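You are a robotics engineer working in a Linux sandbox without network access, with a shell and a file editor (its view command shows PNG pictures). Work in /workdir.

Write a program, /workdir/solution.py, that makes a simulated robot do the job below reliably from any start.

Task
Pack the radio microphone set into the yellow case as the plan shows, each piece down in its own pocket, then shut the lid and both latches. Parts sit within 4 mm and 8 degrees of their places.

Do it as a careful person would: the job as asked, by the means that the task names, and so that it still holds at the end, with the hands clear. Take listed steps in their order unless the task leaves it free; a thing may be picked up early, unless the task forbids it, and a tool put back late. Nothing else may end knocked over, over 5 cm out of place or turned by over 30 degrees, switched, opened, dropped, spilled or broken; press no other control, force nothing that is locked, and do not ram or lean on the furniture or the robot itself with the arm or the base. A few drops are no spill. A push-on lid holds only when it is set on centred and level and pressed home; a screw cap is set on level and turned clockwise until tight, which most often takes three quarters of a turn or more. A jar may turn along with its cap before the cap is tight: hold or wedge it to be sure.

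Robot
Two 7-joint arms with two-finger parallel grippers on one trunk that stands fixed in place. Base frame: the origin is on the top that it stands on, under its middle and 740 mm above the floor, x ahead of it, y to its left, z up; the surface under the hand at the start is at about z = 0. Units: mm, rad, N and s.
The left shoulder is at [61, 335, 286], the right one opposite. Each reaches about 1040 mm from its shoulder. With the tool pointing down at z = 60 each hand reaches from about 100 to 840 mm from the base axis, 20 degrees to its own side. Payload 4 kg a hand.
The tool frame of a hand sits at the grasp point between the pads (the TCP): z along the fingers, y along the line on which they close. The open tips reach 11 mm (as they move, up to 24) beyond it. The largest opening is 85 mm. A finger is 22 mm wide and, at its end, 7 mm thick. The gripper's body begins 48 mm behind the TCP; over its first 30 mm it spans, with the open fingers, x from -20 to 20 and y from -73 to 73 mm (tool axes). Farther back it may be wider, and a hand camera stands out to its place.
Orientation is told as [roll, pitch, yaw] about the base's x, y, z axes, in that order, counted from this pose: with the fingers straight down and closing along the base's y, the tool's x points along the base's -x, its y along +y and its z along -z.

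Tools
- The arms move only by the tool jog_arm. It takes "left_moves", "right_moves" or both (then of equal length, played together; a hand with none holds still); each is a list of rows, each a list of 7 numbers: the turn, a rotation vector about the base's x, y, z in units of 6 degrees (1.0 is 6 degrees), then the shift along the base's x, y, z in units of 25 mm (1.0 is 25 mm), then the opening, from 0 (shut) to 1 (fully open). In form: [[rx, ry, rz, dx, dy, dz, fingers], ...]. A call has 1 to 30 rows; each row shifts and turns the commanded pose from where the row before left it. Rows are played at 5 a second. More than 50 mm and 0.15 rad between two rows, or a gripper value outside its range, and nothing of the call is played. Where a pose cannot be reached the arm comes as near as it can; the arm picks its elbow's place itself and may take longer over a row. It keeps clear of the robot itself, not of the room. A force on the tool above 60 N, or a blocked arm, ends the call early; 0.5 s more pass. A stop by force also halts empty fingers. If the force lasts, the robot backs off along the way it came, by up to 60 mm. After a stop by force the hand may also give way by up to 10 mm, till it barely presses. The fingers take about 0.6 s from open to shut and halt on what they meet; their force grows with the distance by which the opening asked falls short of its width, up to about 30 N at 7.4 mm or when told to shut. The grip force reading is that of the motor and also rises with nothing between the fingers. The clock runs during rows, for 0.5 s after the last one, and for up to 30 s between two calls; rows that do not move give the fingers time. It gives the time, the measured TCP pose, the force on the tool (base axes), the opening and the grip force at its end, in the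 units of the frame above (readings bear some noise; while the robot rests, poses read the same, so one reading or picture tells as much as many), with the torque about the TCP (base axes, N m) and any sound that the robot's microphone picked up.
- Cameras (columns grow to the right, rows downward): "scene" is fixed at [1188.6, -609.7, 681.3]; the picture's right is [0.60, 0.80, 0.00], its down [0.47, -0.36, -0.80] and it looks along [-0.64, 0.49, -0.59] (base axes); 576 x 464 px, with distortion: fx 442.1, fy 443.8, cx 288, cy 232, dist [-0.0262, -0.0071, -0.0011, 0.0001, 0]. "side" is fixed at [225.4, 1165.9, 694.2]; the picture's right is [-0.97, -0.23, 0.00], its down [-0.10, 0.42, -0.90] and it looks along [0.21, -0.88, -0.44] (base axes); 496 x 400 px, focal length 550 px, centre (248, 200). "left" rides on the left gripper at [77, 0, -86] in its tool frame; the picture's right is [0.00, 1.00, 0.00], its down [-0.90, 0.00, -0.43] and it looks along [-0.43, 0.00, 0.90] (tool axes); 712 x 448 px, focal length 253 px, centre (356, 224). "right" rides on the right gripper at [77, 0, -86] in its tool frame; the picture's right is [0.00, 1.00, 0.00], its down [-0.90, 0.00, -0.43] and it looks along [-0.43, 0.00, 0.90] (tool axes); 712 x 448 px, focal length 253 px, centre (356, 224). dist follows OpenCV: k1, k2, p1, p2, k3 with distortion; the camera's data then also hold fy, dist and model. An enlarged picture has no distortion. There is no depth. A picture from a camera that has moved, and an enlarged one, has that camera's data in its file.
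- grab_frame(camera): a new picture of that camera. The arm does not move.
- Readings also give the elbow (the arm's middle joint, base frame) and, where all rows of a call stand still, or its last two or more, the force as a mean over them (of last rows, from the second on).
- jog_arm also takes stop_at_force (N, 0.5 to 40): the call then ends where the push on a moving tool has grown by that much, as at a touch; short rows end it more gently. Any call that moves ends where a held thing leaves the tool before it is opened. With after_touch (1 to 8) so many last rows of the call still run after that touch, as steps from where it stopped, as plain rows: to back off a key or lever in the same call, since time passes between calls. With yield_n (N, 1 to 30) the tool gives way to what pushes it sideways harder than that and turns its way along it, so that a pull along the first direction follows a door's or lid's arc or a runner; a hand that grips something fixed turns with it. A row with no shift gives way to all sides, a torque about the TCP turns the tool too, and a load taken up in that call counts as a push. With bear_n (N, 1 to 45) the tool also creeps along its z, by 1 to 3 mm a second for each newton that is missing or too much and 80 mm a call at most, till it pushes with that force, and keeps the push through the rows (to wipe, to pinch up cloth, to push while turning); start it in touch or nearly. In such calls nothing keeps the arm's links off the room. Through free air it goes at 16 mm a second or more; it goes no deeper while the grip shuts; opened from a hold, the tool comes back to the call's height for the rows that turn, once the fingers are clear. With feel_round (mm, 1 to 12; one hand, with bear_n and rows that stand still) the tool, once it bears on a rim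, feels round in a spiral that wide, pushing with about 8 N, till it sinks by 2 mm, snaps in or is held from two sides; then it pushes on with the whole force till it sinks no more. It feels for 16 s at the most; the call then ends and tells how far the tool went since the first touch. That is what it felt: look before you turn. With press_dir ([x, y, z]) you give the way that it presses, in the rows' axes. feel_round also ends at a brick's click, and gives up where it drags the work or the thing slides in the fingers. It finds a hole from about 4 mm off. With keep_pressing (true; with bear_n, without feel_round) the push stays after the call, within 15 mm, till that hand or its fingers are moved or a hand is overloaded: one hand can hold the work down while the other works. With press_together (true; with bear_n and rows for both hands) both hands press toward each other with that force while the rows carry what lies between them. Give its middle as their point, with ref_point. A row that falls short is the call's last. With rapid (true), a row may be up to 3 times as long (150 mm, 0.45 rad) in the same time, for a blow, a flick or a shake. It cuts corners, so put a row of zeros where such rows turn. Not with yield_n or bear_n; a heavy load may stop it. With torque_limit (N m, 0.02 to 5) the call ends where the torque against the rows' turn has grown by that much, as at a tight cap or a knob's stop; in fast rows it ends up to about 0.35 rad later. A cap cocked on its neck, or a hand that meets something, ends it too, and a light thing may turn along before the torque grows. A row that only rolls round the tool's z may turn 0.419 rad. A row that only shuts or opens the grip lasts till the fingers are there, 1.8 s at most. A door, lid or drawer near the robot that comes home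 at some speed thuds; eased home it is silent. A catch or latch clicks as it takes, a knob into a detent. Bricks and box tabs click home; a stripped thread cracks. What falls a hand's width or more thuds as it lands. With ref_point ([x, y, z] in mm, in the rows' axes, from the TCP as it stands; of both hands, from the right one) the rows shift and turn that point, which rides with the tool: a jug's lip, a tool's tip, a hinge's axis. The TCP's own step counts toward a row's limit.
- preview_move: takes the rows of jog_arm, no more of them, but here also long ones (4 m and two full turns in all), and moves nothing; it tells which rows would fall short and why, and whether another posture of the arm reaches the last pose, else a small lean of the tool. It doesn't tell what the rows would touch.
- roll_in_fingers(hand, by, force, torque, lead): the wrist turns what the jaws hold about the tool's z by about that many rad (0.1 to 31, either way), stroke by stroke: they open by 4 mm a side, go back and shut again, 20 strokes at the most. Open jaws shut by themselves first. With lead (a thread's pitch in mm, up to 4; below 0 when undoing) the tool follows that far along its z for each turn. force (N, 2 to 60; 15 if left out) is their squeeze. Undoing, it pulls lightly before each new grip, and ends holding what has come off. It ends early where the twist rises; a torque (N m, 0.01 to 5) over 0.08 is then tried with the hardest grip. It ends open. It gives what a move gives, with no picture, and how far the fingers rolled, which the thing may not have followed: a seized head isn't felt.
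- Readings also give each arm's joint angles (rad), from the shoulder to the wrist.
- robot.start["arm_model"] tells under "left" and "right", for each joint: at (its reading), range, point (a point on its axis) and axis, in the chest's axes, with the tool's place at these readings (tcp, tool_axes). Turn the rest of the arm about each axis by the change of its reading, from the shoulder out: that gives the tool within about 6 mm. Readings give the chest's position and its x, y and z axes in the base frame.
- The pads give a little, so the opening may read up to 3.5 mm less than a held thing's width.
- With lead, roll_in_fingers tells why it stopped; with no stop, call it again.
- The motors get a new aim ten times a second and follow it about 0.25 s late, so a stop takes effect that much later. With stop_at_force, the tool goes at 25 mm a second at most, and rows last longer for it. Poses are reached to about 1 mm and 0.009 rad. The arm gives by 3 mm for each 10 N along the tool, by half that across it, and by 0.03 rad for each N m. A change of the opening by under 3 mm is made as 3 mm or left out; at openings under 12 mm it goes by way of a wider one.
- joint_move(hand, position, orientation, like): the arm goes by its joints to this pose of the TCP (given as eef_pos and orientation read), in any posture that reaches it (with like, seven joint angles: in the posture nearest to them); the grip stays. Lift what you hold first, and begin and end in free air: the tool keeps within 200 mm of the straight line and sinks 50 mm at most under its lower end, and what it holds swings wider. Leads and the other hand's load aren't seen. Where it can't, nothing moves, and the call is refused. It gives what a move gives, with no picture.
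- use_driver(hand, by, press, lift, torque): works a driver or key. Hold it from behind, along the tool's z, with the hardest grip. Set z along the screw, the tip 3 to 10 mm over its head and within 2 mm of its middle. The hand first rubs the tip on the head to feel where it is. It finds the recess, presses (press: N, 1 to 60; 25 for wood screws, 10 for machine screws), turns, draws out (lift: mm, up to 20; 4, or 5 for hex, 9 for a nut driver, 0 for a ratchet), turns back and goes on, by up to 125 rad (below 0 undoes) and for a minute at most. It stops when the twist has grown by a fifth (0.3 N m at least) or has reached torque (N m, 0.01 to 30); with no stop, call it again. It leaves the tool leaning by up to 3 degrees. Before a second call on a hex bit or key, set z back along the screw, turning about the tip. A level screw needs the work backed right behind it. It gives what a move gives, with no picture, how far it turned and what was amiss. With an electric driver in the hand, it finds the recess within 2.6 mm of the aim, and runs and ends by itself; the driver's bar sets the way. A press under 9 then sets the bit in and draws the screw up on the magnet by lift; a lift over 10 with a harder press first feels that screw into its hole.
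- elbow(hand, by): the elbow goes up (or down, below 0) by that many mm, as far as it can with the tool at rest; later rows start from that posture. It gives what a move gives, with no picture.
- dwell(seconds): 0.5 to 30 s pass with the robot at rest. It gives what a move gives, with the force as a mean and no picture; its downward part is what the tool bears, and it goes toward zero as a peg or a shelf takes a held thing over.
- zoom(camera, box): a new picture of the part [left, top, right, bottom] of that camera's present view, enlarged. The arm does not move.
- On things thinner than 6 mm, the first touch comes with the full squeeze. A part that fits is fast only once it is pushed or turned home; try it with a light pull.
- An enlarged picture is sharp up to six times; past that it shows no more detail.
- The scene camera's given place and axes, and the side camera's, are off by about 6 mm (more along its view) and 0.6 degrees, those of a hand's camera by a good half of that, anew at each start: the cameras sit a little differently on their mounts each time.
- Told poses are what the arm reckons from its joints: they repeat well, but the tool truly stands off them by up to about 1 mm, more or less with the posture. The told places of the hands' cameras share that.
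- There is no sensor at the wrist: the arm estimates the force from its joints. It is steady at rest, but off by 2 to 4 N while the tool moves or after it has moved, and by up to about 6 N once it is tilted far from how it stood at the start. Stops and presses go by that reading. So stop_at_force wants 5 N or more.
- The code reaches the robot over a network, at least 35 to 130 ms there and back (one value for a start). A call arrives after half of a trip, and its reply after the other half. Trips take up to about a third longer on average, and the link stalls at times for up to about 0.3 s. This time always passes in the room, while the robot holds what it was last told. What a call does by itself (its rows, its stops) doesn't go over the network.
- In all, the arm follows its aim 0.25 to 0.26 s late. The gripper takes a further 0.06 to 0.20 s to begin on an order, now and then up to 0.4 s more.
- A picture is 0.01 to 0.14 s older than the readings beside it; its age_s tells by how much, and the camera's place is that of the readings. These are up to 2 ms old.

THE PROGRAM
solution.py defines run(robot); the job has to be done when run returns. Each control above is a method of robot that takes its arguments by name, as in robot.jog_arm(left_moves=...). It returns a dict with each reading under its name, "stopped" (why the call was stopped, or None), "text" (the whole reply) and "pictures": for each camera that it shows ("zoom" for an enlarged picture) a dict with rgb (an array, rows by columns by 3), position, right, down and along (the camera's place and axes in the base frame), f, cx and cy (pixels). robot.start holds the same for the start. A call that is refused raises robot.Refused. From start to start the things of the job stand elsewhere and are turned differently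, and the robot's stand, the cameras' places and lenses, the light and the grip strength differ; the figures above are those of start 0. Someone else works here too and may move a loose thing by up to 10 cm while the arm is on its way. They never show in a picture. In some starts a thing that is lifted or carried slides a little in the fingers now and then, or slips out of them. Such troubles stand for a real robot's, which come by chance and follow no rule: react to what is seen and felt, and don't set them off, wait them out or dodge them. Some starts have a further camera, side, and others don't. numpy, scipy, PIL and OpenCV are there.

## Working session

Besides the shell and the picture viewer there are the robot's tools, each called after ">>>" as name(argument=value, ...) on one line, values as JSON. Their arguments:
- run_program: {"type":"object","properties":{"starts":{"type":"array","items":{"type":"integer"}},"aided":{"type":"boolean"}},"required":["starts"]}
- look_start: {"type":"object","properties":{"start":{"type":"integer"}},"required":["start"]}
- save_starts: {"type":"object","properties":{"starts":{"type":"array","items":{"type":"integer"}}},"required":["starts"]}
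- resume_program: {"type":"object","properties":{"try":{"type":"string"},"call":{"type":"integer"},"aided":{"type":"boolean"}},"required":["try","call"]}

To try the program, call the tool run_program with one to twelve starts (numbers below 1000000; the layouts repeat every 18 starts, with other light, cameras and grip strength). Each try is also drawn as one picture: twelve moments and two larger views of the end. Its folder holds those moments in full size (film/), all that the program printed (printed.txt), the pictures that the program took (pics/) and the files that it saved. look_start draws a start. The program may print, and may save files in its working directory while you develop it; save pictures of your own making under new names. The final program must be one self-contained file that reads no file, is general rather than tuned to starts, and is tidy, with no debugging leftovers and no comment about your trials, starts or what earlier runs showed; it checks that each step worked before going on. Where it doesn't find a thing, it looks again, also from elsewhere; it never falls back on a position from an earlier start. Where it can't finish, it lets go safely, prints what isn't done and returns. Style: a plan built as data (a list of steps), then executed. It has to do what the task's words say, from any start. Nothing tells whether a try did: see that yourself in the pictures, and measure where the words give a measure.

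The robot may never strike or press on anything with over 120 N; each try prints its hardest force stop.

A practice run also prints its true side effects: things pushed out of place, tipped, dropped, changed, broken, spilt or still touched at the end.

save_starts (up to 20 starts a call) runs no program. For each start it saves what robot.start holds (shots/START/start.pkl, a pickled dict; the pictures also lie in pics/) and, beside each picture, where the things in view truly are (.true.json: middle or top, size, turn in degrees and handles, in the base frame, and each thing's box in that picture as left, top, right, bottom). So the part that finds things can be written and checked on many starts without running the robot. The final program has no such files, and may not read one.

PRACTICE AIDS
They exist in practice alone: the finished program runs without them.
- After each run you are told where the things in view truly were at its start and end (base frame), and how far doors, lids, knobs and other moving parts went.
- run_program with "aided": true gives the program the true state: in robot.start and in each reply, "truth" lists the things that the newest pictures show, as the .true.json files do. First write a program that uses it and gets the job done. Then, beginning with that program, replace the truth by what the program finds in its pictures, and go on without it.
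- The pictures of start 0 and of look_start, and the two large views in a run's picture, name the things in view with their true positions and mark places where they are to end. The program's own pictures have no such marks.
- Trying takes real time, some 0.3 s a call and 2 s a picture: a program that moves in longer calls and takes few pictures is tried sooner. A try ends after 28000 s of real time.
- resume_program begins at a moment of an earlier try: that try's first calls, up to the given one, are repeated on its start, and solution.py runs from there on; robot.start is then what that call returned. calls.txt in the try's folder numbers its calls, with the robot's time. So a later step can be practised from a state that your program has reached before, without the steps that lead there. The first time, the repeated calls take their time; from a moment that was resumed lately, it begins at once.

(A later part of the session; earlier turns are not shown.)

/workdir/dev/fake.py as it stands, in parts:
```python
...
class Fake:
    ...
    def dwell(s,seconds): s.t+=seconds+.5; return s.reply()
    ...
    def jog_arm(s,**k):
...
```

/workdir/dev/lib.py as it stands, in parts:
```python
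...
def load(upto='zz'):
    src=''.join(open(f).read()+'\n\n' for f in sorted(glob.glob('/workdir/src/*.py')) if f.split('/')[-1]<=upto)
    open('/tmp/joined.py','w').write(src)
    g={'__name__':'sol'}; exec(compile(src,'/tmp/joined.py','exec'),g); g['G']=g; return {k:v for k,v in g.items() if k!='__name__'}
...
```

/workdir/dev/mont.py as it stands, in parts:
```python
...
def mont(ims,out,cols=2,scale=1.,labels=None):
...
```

View /workdir/out/m.png

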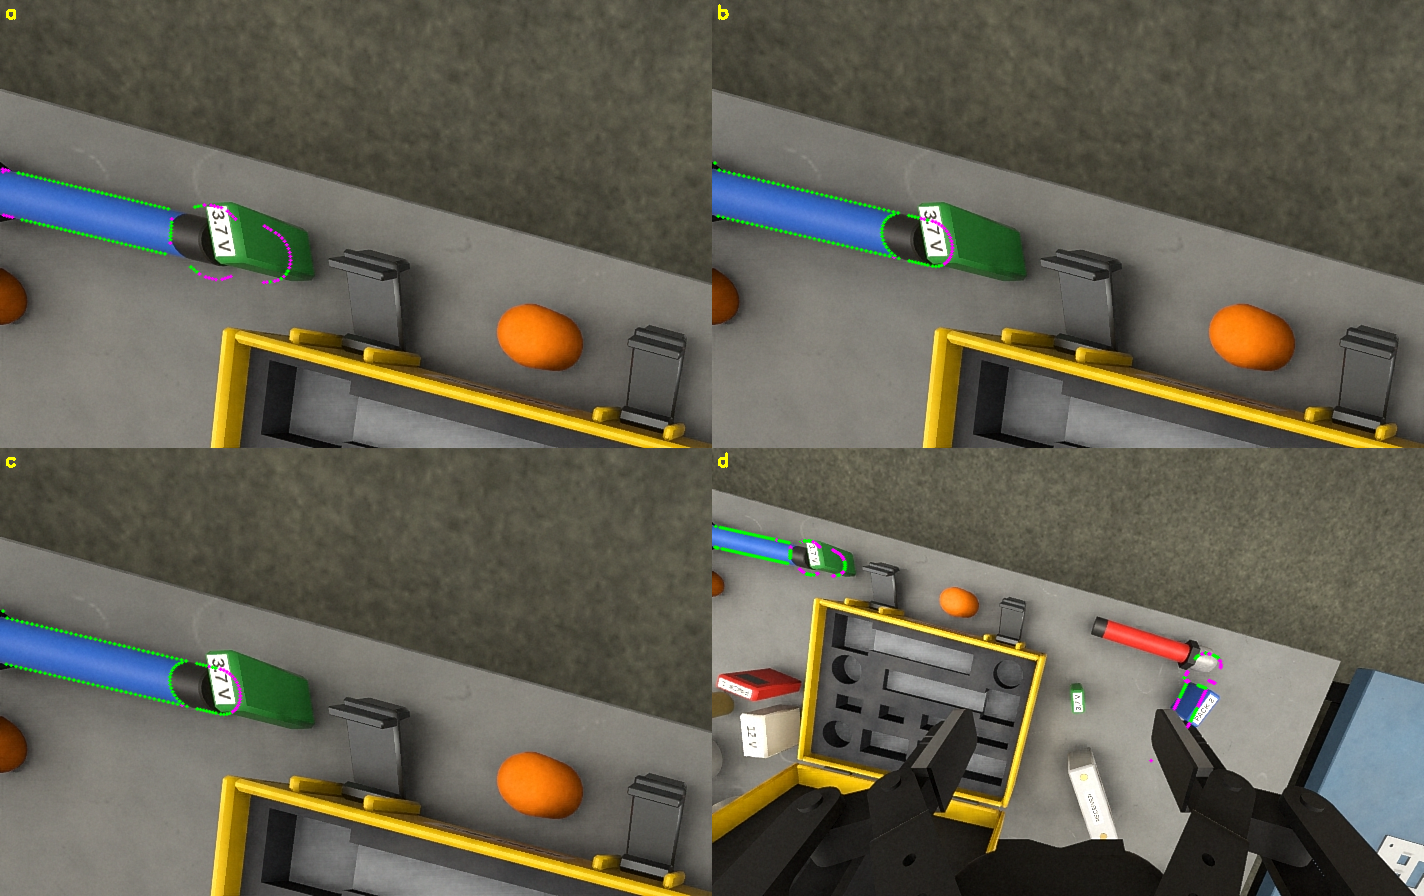

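```bash
cd /workdir; cat dev/ex9.py; sed -n 155,170p runs/027_start112/calls.txt | cut -c1-200; grep -h "match .*microphone" runs/02[0-7]*/log.txt | awk '{print $7}' | sort -n | uniq -c | tr '\n' ';'; echo; grep -h "match .*windshield" runs/02[0-7]*/log.txt | awk '{print $6}' | sort -n | uniq -c | tr '\n' ';'; cat src/l_job.py src/z_plan.py
```

```text
def run(robot):
    j=_restore(robot,'018_start18',84)
    f=j.placing; bias=[np.array([1.8,-1.8,0])]
    j.placing=lambda h,t: shifted(f(h,t),bias[0])
    tin=next(p for p in POCKETS if TIN in p.kinds)
    print(carry_out(j,Step('tin',j.pack,(tin,True))))
    for name,b in (('right windshield pocket',(2.5,0,0)),('inner cell pocket',(2.5,2.5,0))):
        pk=next(p for p in POCKETS if p.name==name); piece=next(p for p in j.packed() if p.pocket is pk)
        j.scene.solids(); piece.pocket=None; bias[0]=np.zeros(3)
        w=j.watch_load
        def wl(h):
            if h.grip:
                g=h.grip; h.fingers(0); h.fingers(g)
            j.watch_load=w; return w(h)
        j.watch_load=wl
        print(attempt('unpack',j.restage,piece,seats(j.scene.case.frame,pk)))
        bias[0]=np.array(b,float)
        print(carry_out(j,Step(name,j.pack,(pk,True))))
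155 259.9 s preview_move
156 262.5 s jog_arm
157 263.6 s dwell
158 263.6 s grab_frame
159 264.8 s jog_arm
160 265.8 s dwell
161 268.1 s jog_arm
162 269.2 s dwell
163 270.8 s jog_arm
164 271.9 s dwell
165 273.3 s jog_arm
166 273.3 s grab_frame
167 273.6 s preview_move
168 274.7 s jog_arm
169 275.8 s dwell
170 275.8 s preview_move
      1 0.59;      2 0.74;      2 0.75;      1 0.76;      1 0.78;      1 0.80;      4 0.81;      5 0.83;      7 0.84;      7 0.85;      6 0.86;      5 0.87;      4 0.88;      4 0.89;      4 0.90;      1 0.91;      1 0.92;
      1 0.22;      4 0.87;     12 0.88;     40 0.89;# ---------------------------------------------------------------- the job

class Job(Closer):
    """Decides how each pocket gets its piece."""

    def pack_directly(self, pieces, pocket, either_way=False):
        """Moves one of the pieces straight into the pocket; False if no hand can."""
        chosen = self.choose(pieces, seats(self.scene.case.frame, pocket, either_way))
        if chosen:
            self.take(*chosen)
            self.insert(chosen[0].hand, chosen[0].target, pocket)
        return bool(chosen)

    def restage(self, piece, awkward=False, lid=LID_OPEN, either_way=False):
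        """Moves a piece to a free spot from which it can go on, with the lid at an angle meanwhile; False if no hand can."""
        case, solids = self.scene.case, self.scene.solids(piece)
        homes = [target for pocket in self.empty_pockets() if self.wanted[pocket] is piece.kind
                 for target in seats(case.frame, pocket, either_way)]

        def leads_on(target):
            moved = Piece(piece.kind, target.frame)
            onward = [place for place in self.places(moved) if Piece(piece.kind, place.frame).turns < moved.turns] if moved.turns else homes
            return any(transfers(hand, solids + self.other(hand).parked, moved, onward) for hand in self.hands)

        def best():
            places = self.places(piece)
            return self.choose([piece], places, awkward, leads_on) or piece.turns > 2 and self.choose([piece], places)

        if lid != LID_OPEN:
            self.withdraw()
            case.lid = lid
            helps = best()
            case.lid = LID_OPEN
            if not helps:
                return False
            self.swing_lid(lid)
            self.withdraw()
        chosen = best()
        if chosen:
            self.take(*chosen)
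            self.set_down(chosen[0].hand, chosen[0].target)
        elif lid != LID_OPEN:
            self.swing_lid(LID_OPEN)
        return bool(chosen)

    def make_room(self, piece):
        """Moves away a piece that keeps the fingers from a fallen one; False if there is none that a hand can take."""
        gaps = {other: piece.gap(other) for other in self.scene.pieces if other is not piece}
        for other in sorted((other for other in gaps if gaps[other] < 35), key=lambda other: gaps[other] + 40 * (other.kind.form == "mic")):
            pocket, other.pocket = other.pocket, None
            if self.restage(other):
                return True
            other.pocket = pocket
        return False

    def get_ready(self):
        """Sees to it that the hands are free, the arms in a good posture, the lid wide open and all pieces known."""
        self.free_hands()
        for hand in self.hands:
            if abs(hand.joints[2]) > 0.9:
                self.park(hand)
        if self.scene.case.lid != LID_OPEN:
            self.swing_lid(LID_OPEN)
        self.survey()

    def pack(self, pocket, patient):
        """Fills a pocket; unless patient, it leaves it for later where the piece cannot go straight in."""
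        case = self.scene.case
        for _ in range(10):
            self.get_ready()
            if pocket not in self.empty_pockets():
                return
            strays = [piece for piece in self.loose() if case.holds(piece.frame(piece.skin()[:, :3])).any()]
            if strays:
                if any(map(self.restage, strays)) or any(map(self.make_room, strays)):
                    continue
                raise Setback(f"no hand has room to take the fallen {strays[0].kind.name} out of the case")
            pieces = [piece for piece in self.loose() if piece.kind is self.wanted[pocket]]
            worst = max(pieces, key=lambda piece: piece.turns)
            if worst.turns and (self.restage(worst) or patient and self.make_room(worst)):
                continue
            upright = [piece for piece in pieces if not piece.turns]
            if self.pack_directly(upright, pocket) or not patient:
                return
            if not (not worst.turns and self.restage(worst)
                    or self.pack_directly(upright, pocket, either_way=True)
                    or any(self.restage(worst, awkward, lid, either_way=True) for awkward in (False, True) for lid in LID_RESTS)):
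                break
        raise Setback(f"no hand has room to move the {self.wanted[pocket].name}")

    def check_pockets(self):
        """Sees each piece in its pocket once more, and packs anew any that is out of place."""
        for pocket in self.empty_pockets():
            self.pack(pocket, True)
        if self.empty_pockets():
            raise Setback("a pocket is empty")
        unseen = self.packed()
        for _ in range(3):
            points = np.array([self.scene.case.frame(piece.seat((0, 0, piece.kind.size[2] / 2 + 3))) for piece in unseen])
            hand, _ = self.visit(points, np.ones(len(points)), (200, 300), 300)
            picture = hand.look(points.mean(0), 170)
            if self.follow_case(hand, picture):
                unseen = [piece for piece in unseen if not self.sits(hand, picture, piece)]
            if not unseen:
                return
        for piece in unseen:
            self.lose(piece)
        raise Setback("out of place: " + ", ".join(piece.kind.name for piece in unseen))

    def undone(self):
        """What is not done of the job."""
        case = self.scene.case or Case(AHEAD)
        faults = [f"the {pocket.name} is not filled" for pocket in self.empty_pockets()]
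        if case.lid > 0:
            faults.append("the lid is not shut")
        return faults + [f"the {name} latch is not shut" for name, x in LATCHES.items() if x not in case.clicked]

    def give_up(self):
        """Lets go safely of whatever the hands hold, and takes them clear."""
        for hand in self.hands:
            if hand.load:
                hand.feel(np.r_[hand.aim[:2], 20, hand.aim[3:]])
                attempt("let go", self.let_go, hand)
        attempt("take the hands clear", self.withdraw)
# ---------------------------------------------------------------- the plan

Step = namedtuple("Step", "name action arguments tries needed", defaults=((), 4, True))


def make_plan(job):
    return [
        Step("raise the hands", job.raise_hands),
        Step("find the case", job.find_case),
        Step("find the plan", job.find_plan),
        Step("calibrate the hand cameras", job.calibrate_cameras),
        Step("read the plan", job.read_plan),
        Step("find the pieces", job.survey),
        *(Step(f"fill the {pocket.name} if that is easy", job.pack, (pocket, False), needed=False) for pocket in POCKETS),
        *(Step(f"fill the {pocket.name}", job.pack, (pocket, True), 6, needed=False) for pocket in POCKETS),
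        Step("check the pockets", job.check_pockets, tries=6),
        Step("shut the lid", job.shut_lid),
        *(Step(f"{verb} the {name} latch", job.shut_latch, (x,), 5) for verb in ("shut", "check") for name, x in LATCHES.items()),
        Step("take the hands clear", job.withdraw),
    ]


def carry_out(job, step):
    """Tries a step till it goes through, recovering after each setback; False if it never does."""
    for _ in range(step.tries):
        if attempt(step.name, step.action, *step.arguments):
            return True
        attempt("recover", job.recover)
    return False


def run(robot):
    job = Job(robot)
    for step in make_plan(job):
        if not carry_out(job, step) and step.needed:
            job.give_up()
            print(f"Not done: could not {step.name}", *job.undone(), sep="; ")
            return
    print("The set is packed, and the lid and both latches are shut.")
```

```bash
cd /workdir; sed -n 1,125p src/d_grasps.py; grep -n "def tip_reach" -A6 src/*.py
```

```text
# ---------------------------------------------------------------- choosing how to take and place a piece

HOVER = 75.0            # how far above its grasp the hand looks at a piece, and how far it lifts it
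CARRY_BOTTOM = 104.0    # the height of a carried piece's underside over the case
LET_GO = 8.0            # how much wider than the piece the fingers open where they set it down
TILTS = np.radians([0, 12, -12, 24, -24, 35, -35, 45, -45])

Grasp = namedtuple("Grasp", "frame width twist cost")   # the closing fingers turn the piece by twist
Target = namedtuple("Target", "frame floor cost")       # the finger tips have to stay above floor
Transfer = namedtuple("Transfer", "hand piece grasp target opening rise")


def grasp_at(centre, heading, tilt, width, below):
    """The tool frame whose pads straddle a point and reach that far below it."""
    axes = turn(pitch=tilt, yaw=heading) @ DOWN
    beyond = (below - 11 * abs(np.sin(tilt))) / np.cos(tilt)
    return Frame(centre - axes[:, 2] * (tip_reach(width) - beyond), axes)


def fallen_grasps(piece):
    """The ways to take a piece however it lies, in its own frame."""
    kind, up = piece.kind, piece.frame.axes[2]
    size = np.array([2 * MIC_RADIUS - 1] * 3 if kind.form == "mic" else kind.size, float)
    if kind.form == "box":
        sides = [(across, width) for across, width in zip(np.eye(3), size) if width <= WIDEST_GRIP]
    else:
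        axis = np.eye(3)[0 if kind.form == "mic" else 2]
        level = unit(np.cross(axis, up + 1e-6))
        sides = [(spin(angle * axis) @ level, size[1]) for angle in np.radians(range(0, 180, 30))]
        sides = [side for side in sides if abs(side[0] @ up) < 0.3] + [(axis, size[2])] * (kind.form == "round")
    found = []
    for (side, width), sign, tilt, short in itertools.product(sides, (1, -1), TILTS, (-6, 2, 10)):
        if abs(side @ up) < 0.72:
            across = sign * side
            along = spin(tilt * across) @ unit(across * (up @ across) - up)
            axes = np.c_[np.cross(across, along), across, along]
            depth = max(short, np.abs(along) @ size / 2 - 42 + short)
            for aside in (0, 12, -12) if piece.turns > 2 else (0,):
                tip = (15.0 * (kind.form == "mic"), 0, 0) + axes @ (aside, 0, -depth)
                cost = (tilt / 0.6) ** 2 + 3 * abs(side @ up) + short / 3 + abs(aside) / 6 + 2 + 5 * (kind is WINDSHIELD and width > size[1])
                found.append(Grasp(Frame(tip - along * tip_reach(width), axes), width, 0.0, cost))
    return found


def grasps(piece, awkward):
    """The ways to take a piece from above, in its own frame; awkward ones turn it on the table first."""
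    if piece.turns:
        return fallen_grasps(piece)
    kind = piece.kind
    length, width, height = kind.size
    twists, rolls = (0,), (0,)
    if kind.form == "mic":
        centre, below, rolls = (15, 0, 0), 6, MIC_ROLLS
        sides = [(heading, 2 * MIC_RADIUS - 1, 0) for heading in (0, 180)]
    elif kind.form == "round":
        centre, below = (0, 0, height / 2 - (23 if kind is WINDSHIELD else 12)), 11
        sides = [(heading, width, 0) for heading in range(0, 360, 30)]
    else:
        centre, below, sides = (0, 0, height / 2 - 13), 13, [(0, width, 0), (180, width, 0)]
        sides += [(90, length, 2.5), (270, length, 2.5)] if length <= WIDEST_GRIP else []
        twists = (20, -20, 35, -35) if awkward else (0,)
    found = []
    for (heading, span, cost), tilt, twist, roll in itertools.product(sides, TILTS, twists, rolls):
        if not (twist and span > width):
            frame = grasp_at(np.array(centre, float), np.radians(heading), tilt, span, below + 3 * abs(tilt) * (kind.form != "mic"))
            found.append(Grasp(Frame(axes=turn(roll)) @ frame, span, np.radians(twist), cost + (tilt / 0.3) ** 2 + abs(twist) / 8))
    return found


def seats(case, pocket, either_way):
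    """The ways a piece fits its pocket: with its print reading as on the plan, or either way."""
    kind, place = pocket.kinds[0], case @ seat(pocket)
    if kind.form == "mic":
        return [Target(place @ Frame(axes=turn(roll)), FOAM_TOP + 1, 0.0) for roll in MIC_ROLLS]
    return [Target(place @ Frame.flat(0, 0, np.radians(angle)), FOAM_TOP + 1, 9.0 * bool(angle and kind.text))
            for angle in range(0, 360, 180 if kind.form == "box" else 90) if either_way or not (angle and kind.text)]


def taking(piece, grasp):
    """The tool's pose at which it takes a piece."""
    return (piece.frame @ Frame.flat(0, 0, grasp.twist) @ grasp.frame).tool_pose()


def putting(target, tool, width):
    """The tool's pose at which it lets a piece go; tool is its frame in the piece's."""
    frame = target.frame @ tool
    tips = frame(oblong(0, 0, tip_reach(width), 22, width + 14))
    return shifted(frame.tool_pose(), UP * max(0, target.floor - tips[:, 2].min()))


def over(pose, kind, target):
    """The pose above a place at which a carried piece clears everything in the case."""
    return shifted(pose, UP * (CARRY_BOTTOM - target.frame.origin[2] + np.abs(target.frame.axes[2]) @ kind.size / 2))


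def crowding(gap, least):
    return np.where(gap < least, np.inf, 12 / (np.abs(gap) + 1))


def stroke_costs(space, strokes, opening, least):
    """What straight strokes (from, to) cost in closeness and reach; infinite where there is no room."""
    share = np.array([0, 0.12, 0.3, 0.55, 1])[:, None]
    poses = np.concatenate([a + share * (b - a) for a, b in strokes])
    hand = space.gaps(poses, hand_spheres(opening)).reshape(len(strokes), -1).min(1)
    links, stretch = (part.reshape(len(strokes), -1) for part in space.arm_gaps(poses))
    strain = np.maximum(stretch.max(1) - 680, 0) / 20 + np.maximum(300 - stretch.min(1), 0) / 20
    return crowding(hand, least) + 4 * crowding(links.min(1), LINK_GAP + 2) + strain


def placings(space, kind, tool, width, targets, least=1.5):
    """(cost, target, pose) for each target at which a hand has room to set a piece down; tool is its frame in the piece's."""
    def upright(target):
        _, across, along = (target.frame.axes @ tool.axes)[2]
        return abs(across) < 0.35 and along < -0.6

    targets = list(filter(upright, targets))
    if not targets:
        return []
    puts = [putting(target, tool, width) for target in targets]
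    costs = stroke_costs(space, [(put, over(put, kind, target)) for put, target in zip(puts, targets)], width + LET_GO, least)
    falls = [put[2] - target.frame(tool.origin)[2] for put, target in zip(puts, targets)]
    return [(cost + target.cost + fall, target, put) for cost, target, put, fall in zip(costs, targets, puts, falls) if cost < np.inf and fall < 4]


def transfers(hand, solids, piece, targets, awkward=False):
src/a_geometry.py:147:def tip_reach(opening):
src/a_geometry.py-148-    """How far the finger tips reach beyond the TCP at an opening."""
src/a_geometry.py-149-    return np.sqrt(57.5 ** 2 - (opening / 2 - 5.7) ** 2) - 33.0
src/a_geometry.py-150-
src/a_geometry.py-151-
src/a_geometry.py-152-def chain(a, b, radius, count):
src/a_geometry.py-153-    return np.c_[np.linspace(a, b, count), np.full(count, radius)]
```

```bash
cd /workdir; cat > dev/ex11.py <<'E'
import pickle
def run(robot):
    pics=[]
    def row(op,dz=0,n=1): 
        r=robot.jog_arm(left_moves=[[0,0,0,0,0,dz/25,op/85]]*n); d=robot.dwell(seconds=1)
        print(op,dz*n,'|',r['left_opening'],r['left_gripper_force'],(r['stopped'] or '')[:60],'|',d['left_opening'],d['left_gripper_force'],d['left_eef_pos'],d['left_contact_force'])
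    def pic(): pics.append(robot.grab_frame(camera='left')['pictures']['left']['rgb'])
    pic()
    for op in (44,40,36,32,28,24,20,16,12,0):
        row(op)
        if op in (32,24,16,0): pic()
    row(0,12,6); pic()
    row(0,-12,6)
    row(50); pic()
    pickle.dump(pics,open('p.pkl','wb'))
E
cp dev/ex11.py solution.py
```

```text
(no output)
```

>>> resume_program(try="runs/027_start112", call=162, aided=true)

```text
start 112: the program ran to its end; ended at 305 s after 33 calls; force stops 0; side effects: none; picture: runs/028_start112/film.png
truly, at the start (base frame, mm): yellow case middle [391.0, -94.0, 31.0], turned 134.0 degrees; radio receiver middle [643.0, -338.0, 32.0], turned 126.0 degrees; mains adapter middle [-40.0, 157.0, 28.0], turned -146.0 degrees; lapel tin middle [146.0, -9.0, 26.0], turned 7.0 degrees; red belt pack middle [234.0, 83.0, 33.0], turned 49.0 degrees; blue belt pack middle [736.0, -270.0, 33.0], turned 108.0 degrees; spare cell middle [636.0, -83.0, 29.0], turned -63.0 degrees; spare cell middle [100.0, 135.0, 29.0], turned 142.0 degrees; windshield middle [503.0, -358.0, 30.0], turned 1.0 degrees; windshield middle [176.0, 164.0, 30.0], turned -52.0 degrees; red vocal microphone middle [761.0, -183.0, 19.0], turned -45.0 degrees; blue vocal microphone middle [323.0, 233.0, 19.0], turned 132.0 degrees; yellow case lid middle [260.0, -221.0, 183.0], turned to 100.0 degrees (shut 0.0, open 100.0); yellow case right latch middle [442.0, 96.0, 23.0], turned to 70.0 degrees (shut 0.0, open 70.0); yellow case left latch middle [582.0, -47.0, 23.0], turned to 70.0 degrees (shut 0.0, open 70.0); packing plan middle [442.0, -584.0, 133.0], turned 137.0 degrees
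truly, at the end (base frame, mm): yellow case middle [391.0, -94.0, 31.0], turned 134.0 degrees; radio receiver middle [643.0, -338.0, 32.0], turned 126.0 degrees; mains adapter middle [-40.0, 157.0, 28.0], turned -146.0 degrees; lapel tin middle [146.0, -9.0, 26.0], turned 7.0 degrees; red belt pack middle [234.0, 83.0, 33.0], turned 49.0 degrees; blue belt pack middle [736.0, -270.0, 33.0], turned 108.0 degrees; spare cell middle [636.0, -83.0, 29.0], turned -63.0 degrees; spare cell middle [100.0, 135.0, 29.0], turned 142.0 degrees; windshield middle [503.0, -358.0, 30.0], turned 1.0 degrees; windshield middle [175.0, 164.0, 30.0], turned -52.0 degrees; red vocal microphone middle [441.0, -101.0, 54.0], turned -46.0 degrees; blue vocal microphone middle [422.0, -5.0, 54.0], turned 135.0 degrees; yellow case right latch middle [442.0, 96.0, 23.0], turned to 70.0 degrees (shut 0.0, open 70.0); packing plan middle [442.0, -584.0, 133.0], turned 137.0 degrees; gaffer tape roll middle [-49.0, -120.0, 24.0], turned 135.0 degrees; small carton middle [-170.0, -14.0, 30.0], turned 140.0 degrees
truly, parts that move: yellow case lid turns from 0 (shut) to 100 (open) degrees: 100 at the start, 100 to 100 on the way, 100 at the end; yellow case right latch turns from 0 (shut) to 70 (open) degrees: 70 at the start, 70 to 70 on the way, 70 at the end; yellow case left latch turns from 0 (shut) to 70 (open) degrees: 70 at the start, 70 to 70 on the way, 70 at the end
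44 0 | 44.4 0.0  | 44.4 0.0 [177.6, 160.2, 50.2] [1.5, 0.1, 0.8]
40 0 | 40.5 0.0  | 40.5 0.0 [177.7, 160.2, 50.2] [1.4, 0.3, 0.6]
36 0 | 35.6 6.8  | 37.3 1.1 [177.8, 159.9, 50.0] [0.6, 0.5, 0.6]
32 0 | 31.3 5.3  | 31.3 4.9 [177.8, 159.9, 50.3] [0.2, 0.3, 2.1]
28 0 | 29.7 7.1  | 29.7 6.6 [177.8, 159.9, 50.5] [0.4, 0.6, 0.7]
24 0 | 26.9 12.3  | 26.9 12.7 [177.8, 159.8, 50.6] [0.4, 0.4, 1.3]
20 0 | 24.8 22.8  | 25.3 19.5 [177.8, 159.7, 50.4] [-0.2, 0.5, 3.9]
16 0 | 23.9 27.0  | 23.9 26.9 [177.7, 159.7, 50.5] [-0.2, 0.3, 4.2]
12 0 | 23.9 27.2  | 23.9 27.9 [177.7, 159.7, 50.5] [0.2, 0.4, 4.4]
0 0 | 23.9 27.6  | 23.9 27.0 [177.7, 159.7, 50.5] [0.2, 0.4, 4.3]
0 72 | 23.9 27.5  | 23.9 27.1 [177.3, 160.1, 122.4] [0.9, 1.0, -0.4]
0 -72 | 23.9 27.9  | 23.9 27.6 [177.0, 160.4, 50.8] [-0.1, -0.6, 3.5]
50 0 | 49.7 0.1  | 49.7 0.1 [177.3, 160.4, 49.4] [-0.4, 0.3, -0.1]
```

```bash
cd /workdir/dev; cat > q3.py <<'E'
import pickle,sys,cv2
from mont import mont
P=pickle.load(open(f'/workdir/runs/{sys.argv[1]}/p.pkl','rb'))
mont([p[130:400,220:490] for p in P],'/workdir/out/m.png',4,1.4,[str(i) for i in range(len(P))])
E
python q3.py 028_start112; grep -n "FOAM_SQUEEZE\|WINDSHIELD" ../src/*.py | cut -c1-150; grep -ln "indshield\|soft" ex*.py | head; sed -n 150,175p ../src/a_geometry.py; sed -n 125,181p ../src/d_grasps.py
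```

```text
../src/b_things.py:20:WINDSHIELD = Kind("windshield", "round", (42, 42, 60), "orange", 0.0, None, None)
../src/b_things.py:23:THE_SET = [RED_MIC, BLUE_MIC, RED_PACK, BLUE_PACK, CELL, CELL, WINDSHIELD, WINDSHIELD, RECEIVER, ADAPTER, TIN]
../src/b_things.py:29:    Pocket("right windshield pocket", (WINDSHIELD,), 118.2, -30.2, 0.0),
../src/b_things.py:30:    Pocket("left windshield pocket", (WINDSHIELD,), -118.2, -84.2, 0.0),
../src/d_grasps.py:40:                cost = (tilt / 0.6) ** 2 + 3 * abs(side @ up) + short / 3 + abs(aside) / 6 + 2 + 5 * (kind is WINDSHIELD and wid
../src/d_grasps.py:56:        centre, below = (0, 0, height / 2 - (23 if kind is WINDSHIELD else 12)), 11
../src/f_outlines.py:38:WINDSHIELD_SHAPE = lathed([(-30, 18.9), (-27, 21), (11, 21), (21.8, 18), (28.3, 10.6), (30, 0.5)])
../src/f_outlines.py:70:        if kind is WINDSHIELD:
../src/f_outlines.py:71:            return [silhouette(WINDSHIELD_SHAPE, eye, kind.tint, 1)]
../src/f_outlines.py:176:            *(loop_edge(on_sheet(circle(pocket.x, pocket.y, 0, 21.5, 16)), "orange", 1) for pocket in POCKETS if WINDSHIELD i
../src/g_finding.py:137:    squash = min(picture.opening / kind.size[1], 1) if kind is WINDSHIELD else 1
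../src/g_finding.py:153:    if kind is not WINDSHIELD and max(found.score for _, found in options) < SURE:
../src/j_packing.py:3:FOAM_SQUEEZE = 11.0     # how far a windshield is squashed to hold it
../src/j_packing.py:67:        soft = piece.kind is WINDSHIELD
../src/j_packing.py:68:        hand.fingers(grasp.width - FOAM_SQUEEZE if soft else 0)
ex3.py
ex9.py


def chain(a, b, radius, count):
    return np.c_[np.linspace(a, b, count), np.full(count, radius)]


def hand_spheres(opening):
    """Spheres (x, y, z, radius) in the tool frame that fill the gripper, its camera and the wrist."""
    half, tip = opening / 2, tip_reach(opening)
    crank = np.radians(33.3) - np.arcsin((half - 5.7) / 57.5)
    knuckle = np.array([0, 30.6 + 31.7 * np.cos(crank), -83.5 + 31.7 * np.sin(crank)])
    heel = np.array([0, half + 25.5, tip - 51])
    quarter = np.concatenate([
        chain((7.7, half + 3.5, tip - 3.3), (7.7, half + 3.5, tip - 35), 3.7, 8),
        chain((4, half + 7, tip - 21), (5, half + 8, tip - 33), 5.5, 3),
        chain((11, half + 9, tip - 43), heel + (11, 0, 2), 7.5, 3),
        chain(heel + (11, 3, -6), knuckle + (11, 0, 0), 8, 4),
        chain((13, half + 6, tip - 52), (13, 13, -77), 7, 4),
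        chain((5, 45, -82), (5, 28, -84), 12, 2),
    ])
    fingers = np.concatenate([quarter * (sx, sy, 1, 1) for sx in (1, -1) for sy in (1, -1)])
    tips = np.array([(0, side * (half + 3.5), tip - 3.5, 3.7) for side in (1, -1)])
    body = np.concatenate([
        chain((0, -17, -82), (0, 17, -82), 22, 3),
        chain((14, -16, -57), (14, 16, -57), 6, 5),
        chain((0, 0, -110), (0, 0, -130), 40, 2),
def transfers(hand, solids, piece, targets, awkward=False):
    """(cost, transfer) for each way in which the hand has room to take the piece and to set it down."""
    arm, space = hand.arm, Space(hand.arm, solids)
    own, skin = Solids(piece.solids()), piece.skin()
    found = []
    for grasp in grasps(piece, awkward):
        take = taking(piece, grasp)
        if not space.arm.elbow_up(take[None])[3][0]:
            continue
        turned = (piece.frame @ Frame.flat(0, 0, grasp.twist))(skin[:, :3])
        rises = [UP] + ([unit(arm.wrist(take) - take[:3]) / np.cos(take[4])] if abs(take[4]) > 0.1 else [])
        takes = []
        for rise, spare in itertools.product(rises, (28, 15)):
            span = (grasp.width + 22 * abs(np.sin(grasp.twist))) / np.cos(grasp.twist)
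            opening = min(span + spare, FULL_OPENING)
            spheres = hand_spheres(opening)
            touch = own.clearance(Frame.of_tool(take)(spheres[:, :3]) + np.outer([0, 12, 25], rise)[:, None], spheres[:, 3])
            lifted = space.for_hand.clearance(turned + np.outer([12, 30, 50, HOVER], rise)[:, None], skin[:, 3])
            if touch.min() > 1 and (lifted.min() > 4 or rise is UP and not grasp.twist):
                cost = stroke_costs(space, [(take, shifted(take, HOVER * rise))], opening, 3 + 2.5 * piece.touches)[0]
                takes.append((cost + 20 / spare + (rise is not UP), opening, rise))
        takes = sorted((option for option in takes if option[0] < np.inf), key=lambda option: option[0])
        if not takes:
            continue
        for cost, target, put in placings(space, piece.kind, grasp.frame, grasp.width, targets):
            cost += grasp.cost + np.linalg.norm(take[:3] - arm.shoulder) / 250 + np.linalg.norm(take[:3] - put[:3]) / 100
            found.append((cost + takes[0][0], Transfer(hand, piece, grasp, target, *takes[0][1:])))
    return found


def load_spheres(piece, held, opening):
    """The hand with a piece in it; held is the piece's frame in the tool's."""
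    skin = piece.skin()
    return np.r_[hand_spheres(opening), np.c_[held(skin[:, :3]), skin[:, 3]]]


def rehearse(transfer, solids):
    """The poses that lead to the piece and those that follow, if the arm can go through them all from where it is."""
    hand, piece, grasp = transfer[:3]
    before, after = Space(hand.arm, solids + piece.solids()), Space(hand.arm, solids)
    lift = HOVER * transfer.rise
    way_in = before.route(hand.joints, hand.aim, shifted(taking(piece, grasp), lift), hand_spheres(transfer.opening))
    if way_in is None:
        return None
    hover = way_in.poses[-1]
    fetch = [hover, shifted(hover, -lift), hover]
    joints = after.trace(way_in.joints, fetch)
    if joints is None:
        return None
    put = putting(transfer.target, grasp.frame, grasp.width)
    carry = after.route(joints, hover, over(put, piece.kind, transfer.target),
                        load_spheres(piece, grasp.frame.inverse(), grasp.width), loaded=True)
    if carry is None:
        return None
    above = carry.poses[-1]
    leave = [above, np.r_[put[:3], above[3:]], above]
    return None if after.trace(carry.joints, leave) is None else (way_in.poses, fetch[1:] + carry.poses + leave[1:])
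```

View /workdir/out/m.png

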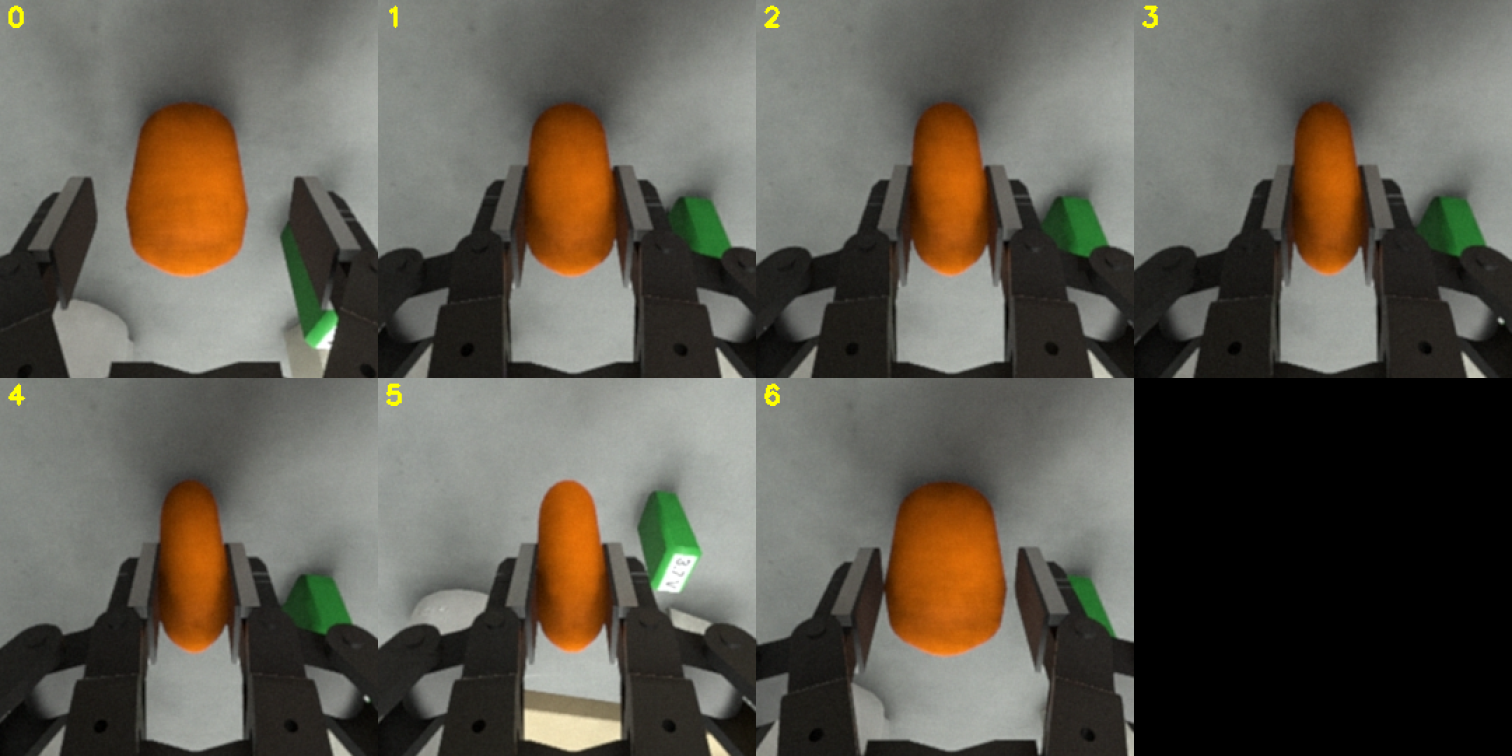

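```bash
cd /workdir; grep -l "no place for" runs/*/printed.txt | while read f; do echo $f $(grep -c "no place for" $f) $(grep -c "cannot be set" $f); done; sed -n '/^class Space/,$p' src/c_arm.py; sed -n 1,75p src/e_pictures.py; cat dev/sub.py
```

```text
runs/021_start46/printed.txt 144 49
runs/026_start112/printed.txt 351 117
class Space:
    """The room that one arm has to move in."""

    def __init__(self, arm, solids):
        self.arm = arm
        self.for_links = Solids(solids)
        self.for_hand = Solids([*solids, arm.base])

    def gaps(self, poses, spheres):
        """The clearance of spheres that ride on the tool, at each pose."""
        centres = np.einsum("nij,kj->nki", tool_axes(poses), spheres[:, :3]) + poses[:, None, :3]
        return self.for_hand.clearance(centres, spheres[:, 3])

    def link_gaps(self, elbows, wrists):
        share = np.linspace(0, 1, 13)[:, None]
        upper = self.arm.shoulder + share[3:] * (elbows - self.arm.shoulder)[:, None]
        fore = elbows[:, None] + share[1:] * (wrists - elbows)[:, None]
        return self.for_links.clearance(np.concatenate([upper, fore], axis=1), LINK_RADIUS)

    def arm_gaps(self, poses):
        """The links' clearance at poses with the elbow on top (below 0 where out of reach), and the stretch."""
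        elbows, wrists, stretch, allowed = self.arm.elbow_up(poses)
        return np.where(allowed, self.link_gaps(elbows, wrists), -1.0), stretch

    def trace(self, joints, poses):
        """The joint angles after straight legs through poses, or None if the arm jams or its links hit something."""
        track = self.arm.follow(joints, between(poses))
        if track is None:
            return None
        points = np.array([self.arm.forward(q)[0] for q in np.r_[track[:-1:2], track[-1:]]])
        gaps = self.link_gaps(points[:, 3], points[:, 5])
        return track[-1] if gaps.min() >= min(LINK_GAP, gaps[0] - 1) else None

    def free(self, poses, spheres):
        """Whether the hand keeps well clear on the way; near the ends it may be as close as it is there."""
        way = between(poses)
        gaps = self.arm_gaps(way)[0]
        if gaps.min() < min(LINK_GAP, gaps[0] - 1):
            return False
        gaps = self.gaps(way, spheres)
        run = np.r_[0, np.cumsum(np.linalg.norm(np.diff(way[:, :3], axis=0), axis=1))]
        need = np.minimum(ROUTE_GAP, np.minimum(gaps[0] - 2 + 0.08 * run, gaps[-1] - 2 + 0.08 * (run[-1] - run)))
        return gaps[-1] > 0 and (gaps >= need).all()

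    def windings(self, joints, start, goal):
        """The goal with each yaw that the wrist can turn to from here."""
        swing = self.arm.bearing(goal) - self.arm.bearing(start)
        turns = sorted(wrap(goal[5] - start[5]) + 2 * np.pi * np.arange(-1, 2), key=abs)
        return [np.r_[goal[:5], start[5] + by] for by in turns
                if abs(joints[6] + self.arm.twist * (by - swing)) < np.pi + 0.4]

    def ways(self, start, goal, loaded, count):
        """Lists of corner poses from start to goal: plain ones first, then detours, short and low ones first."""
        def raised(pose, height, along_tool=False):
            way = unit(self.arm.wrist(pose) - pose[:3]) if along_tool else UP
            return shifted(pose, way * max(height - pose[2], 0) / way[2])

        def effort(poses):
            poses = np.array(poses)
            return np.linalg.norm(np.diff(poses[:, :3], axis=0), axis=1).sum() + loaded * 2 * poses[:, 2].max()

        top = max(start[2], goal[2])
        found = [[start, raised(start, h), raised(goal, h), goal] for h in (top, top + 50, 250, 390) if h >= top]
        dice = np.random.default_rng(0)
        for _ in range(count):
            height = dice.uniform(min(start[2], goal[2], 200), 420)
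            a, b = (raised(pose, height * dice.choice([1, 1, 0.7, 0]), dice.random() < 0.5) for pose in (start, goal))
            shares = np.sort(dice.uniform(0.1, 0.9, dice.integers(1, 3)))
            aside = dice.normal(0, 130, 2)
            vias = []
            for share, turned in zip(shares, np.sort(np.clip(shares + dice.normal(0, 0.4, len(shares)), 0, 1))):
                via = np.r_[a[:2] + share * (b[:2] - a[:2]) + aside + dice.normal(0, 70, 2), height, a[3:] + turned * (b[3:] - a[3:])]
                if not loaded:
                    via[3:5] *= dice.integers(2)
                vias.append(via)
            found.append([start, a, *vias, b, goal])
        return [[start, goal]] + sorted(found, key=effort)

    def route(self, joints, start, goal, spheres, loaded=False, detours=150, approved=lambda poses: True):
        """A clear way that the arm can follow, or None."""
        goals = self.windings(joints, start, goal)
        patience = 10
        for options in zip(*(self.ways(start, end, loaded, detours) for end in goals)):
            for poses in options:
                if self.free(poses, spheres):
                    arrival = self.trace(joints, poses)
                    if arrival is not None and approved(poses[1:]):
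                        return Route(poses[1:], arrival)
                    patience -= 1
                    if not patience:
                        return None
        return None
# ---------------------------------------------------------------- pictures and edge fitting

HUES = {"red": (1, 13), "orange": (27, 9), "gold": (42, 12), "yellow": (57, 15), "green": (130, 32), "blue": (219, 20)}
STRONG_EDGE = {"light": 0.22, "tint": 0.3}      # the step across an edge that counts in full


class Picture:
    """A picture with its camera; a hand's picture also knows where the fingers hide the view."""

    def __init__(self, shot, mount=None, tool=None, opening=None):
        self.rgb = shot["rgb"]
        self.told = Frame(shot["position"], np.c_[shot["right"], shot["down"], shot["along"]])
        self.mount, self.tool, self.opening = mount or Frame(), tool, opening
        self.focal = np.float32([shot["f"], shot.get("fy") or shot["f"]])
        self.centre = np.float32([shot["cx"] - 0.5, shot["cy"] - 0.5])
        self.distortion = shot.get("dist")
        self.size = np.array(self.rgb.shape[1::-1])
        self.cache = {}

    @property
    def camera(self):
        return self.told @ self.mount

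    def pixels(self, seen):
        """Pixel positions of points in the camera's frame."""
        flat = np.clip(seen[..., :2] / np.maximum(seen[..., 2:], 1e-3), -20, 20)
        if self.distortion is not None:
            square = np.minimum((flat ** 2).sum(-1, keepdims=True), 2)
            flat = flat * (1 + self.distortion[0] * square + self.distortion[1] * square ** 2)
        return flat * self.focal + self.centre

    def project(self, points):
        return self.pixels(self.camera.local(points))

    def on_level(self, pixels, height):
        """Where the rays through pixels meet a level plane."""
        camera = self.camera
        rays = np.c_[(np.atleast_2d(pixels) - self.centre) / self.focal, np.ones(len(np.atleast_2d(pixels)))] @ camera.axes.T
        return camera.origin + rays * (height - camera.origin[2]) / np.minimum(rays[:, 2:], -1e-3)

    def scale(self, point):
        """Pixels for each millimetre at a point."""
        return self.focal[0] / max(self.camera.local(point)[2], 20)

    def open_view(self):
        """1 where the picture shows the room, 0 at its border and where the hand is in the way."""
        if "open" not in self.cache:
            mask = np.zeros(self.rgb.shape[:2], np.uint8)
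            mask[2:-2, 2:-2] = 1
            if self.tool is not None:
                spheres = hand_spheres(self.opening)
                seen = self.camera.local(self.tool(spheres[:, :3]))
                ring = np.array([(np.cos(a), np.sin(a), 0) for a in np.arange(10) * np.pi / 5])
                for centre, radius in zip(seen, spheres[:, 3] + 2.2):
                    if centre[2] > radius + 5:
                        edge = centre + radius * ring @ rod("", (0, 0, 0), centre, 1).frame.axes.T
                        cv2.fillConvexPoly(mask, np.round(self.pixels(edge)).astype(np.int32), 0)
            self.cache["open"] = mask.astype(np.float32)
        return self.cache["open"]

    def colours(self):
        """The picture from 0 to 1, with the cast of the light taken out."""
        if "colours" not in self.cache:
            rgb = cv2.GaussianBlur(self.rgb.astype(np.float32) / 255, (0, 0), 0.7)
            some = rgb[::4, ::4].reshape(-1, 3)
            some = some[(some.max(1) > 0.18) & (some.max(1) < 0.97)]
            cast = np.ones(3, np.float32)
            for greyness in (0.6, 0.78):
                grey = some[(some / cast).min(1) > greyness * (some / cast).max(1)]
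                if len(grey) > 300:
                    cast = np.median(grey / grey.mean(1, keepdims=True), axis=0)
            self.cache["colours"] = rgb / cast
        return self.cache["colours"]

    def channel(self, name):
def sub(path,*pairs):
    path='/workdir/'+path; s=open(path).read()
    for a,b in pairs:
        assert a in s,(path,a); s=s.replace(a,b)
    open(path,'w').write(s)
def cut(path,a,b,new):
    path='/workdir/'+path; s=open(path).read(); i=s.index(a); j=s.index(b,i) if b else len(s)
    open(path,'w').write(s[:i]+new+s[j:])
```

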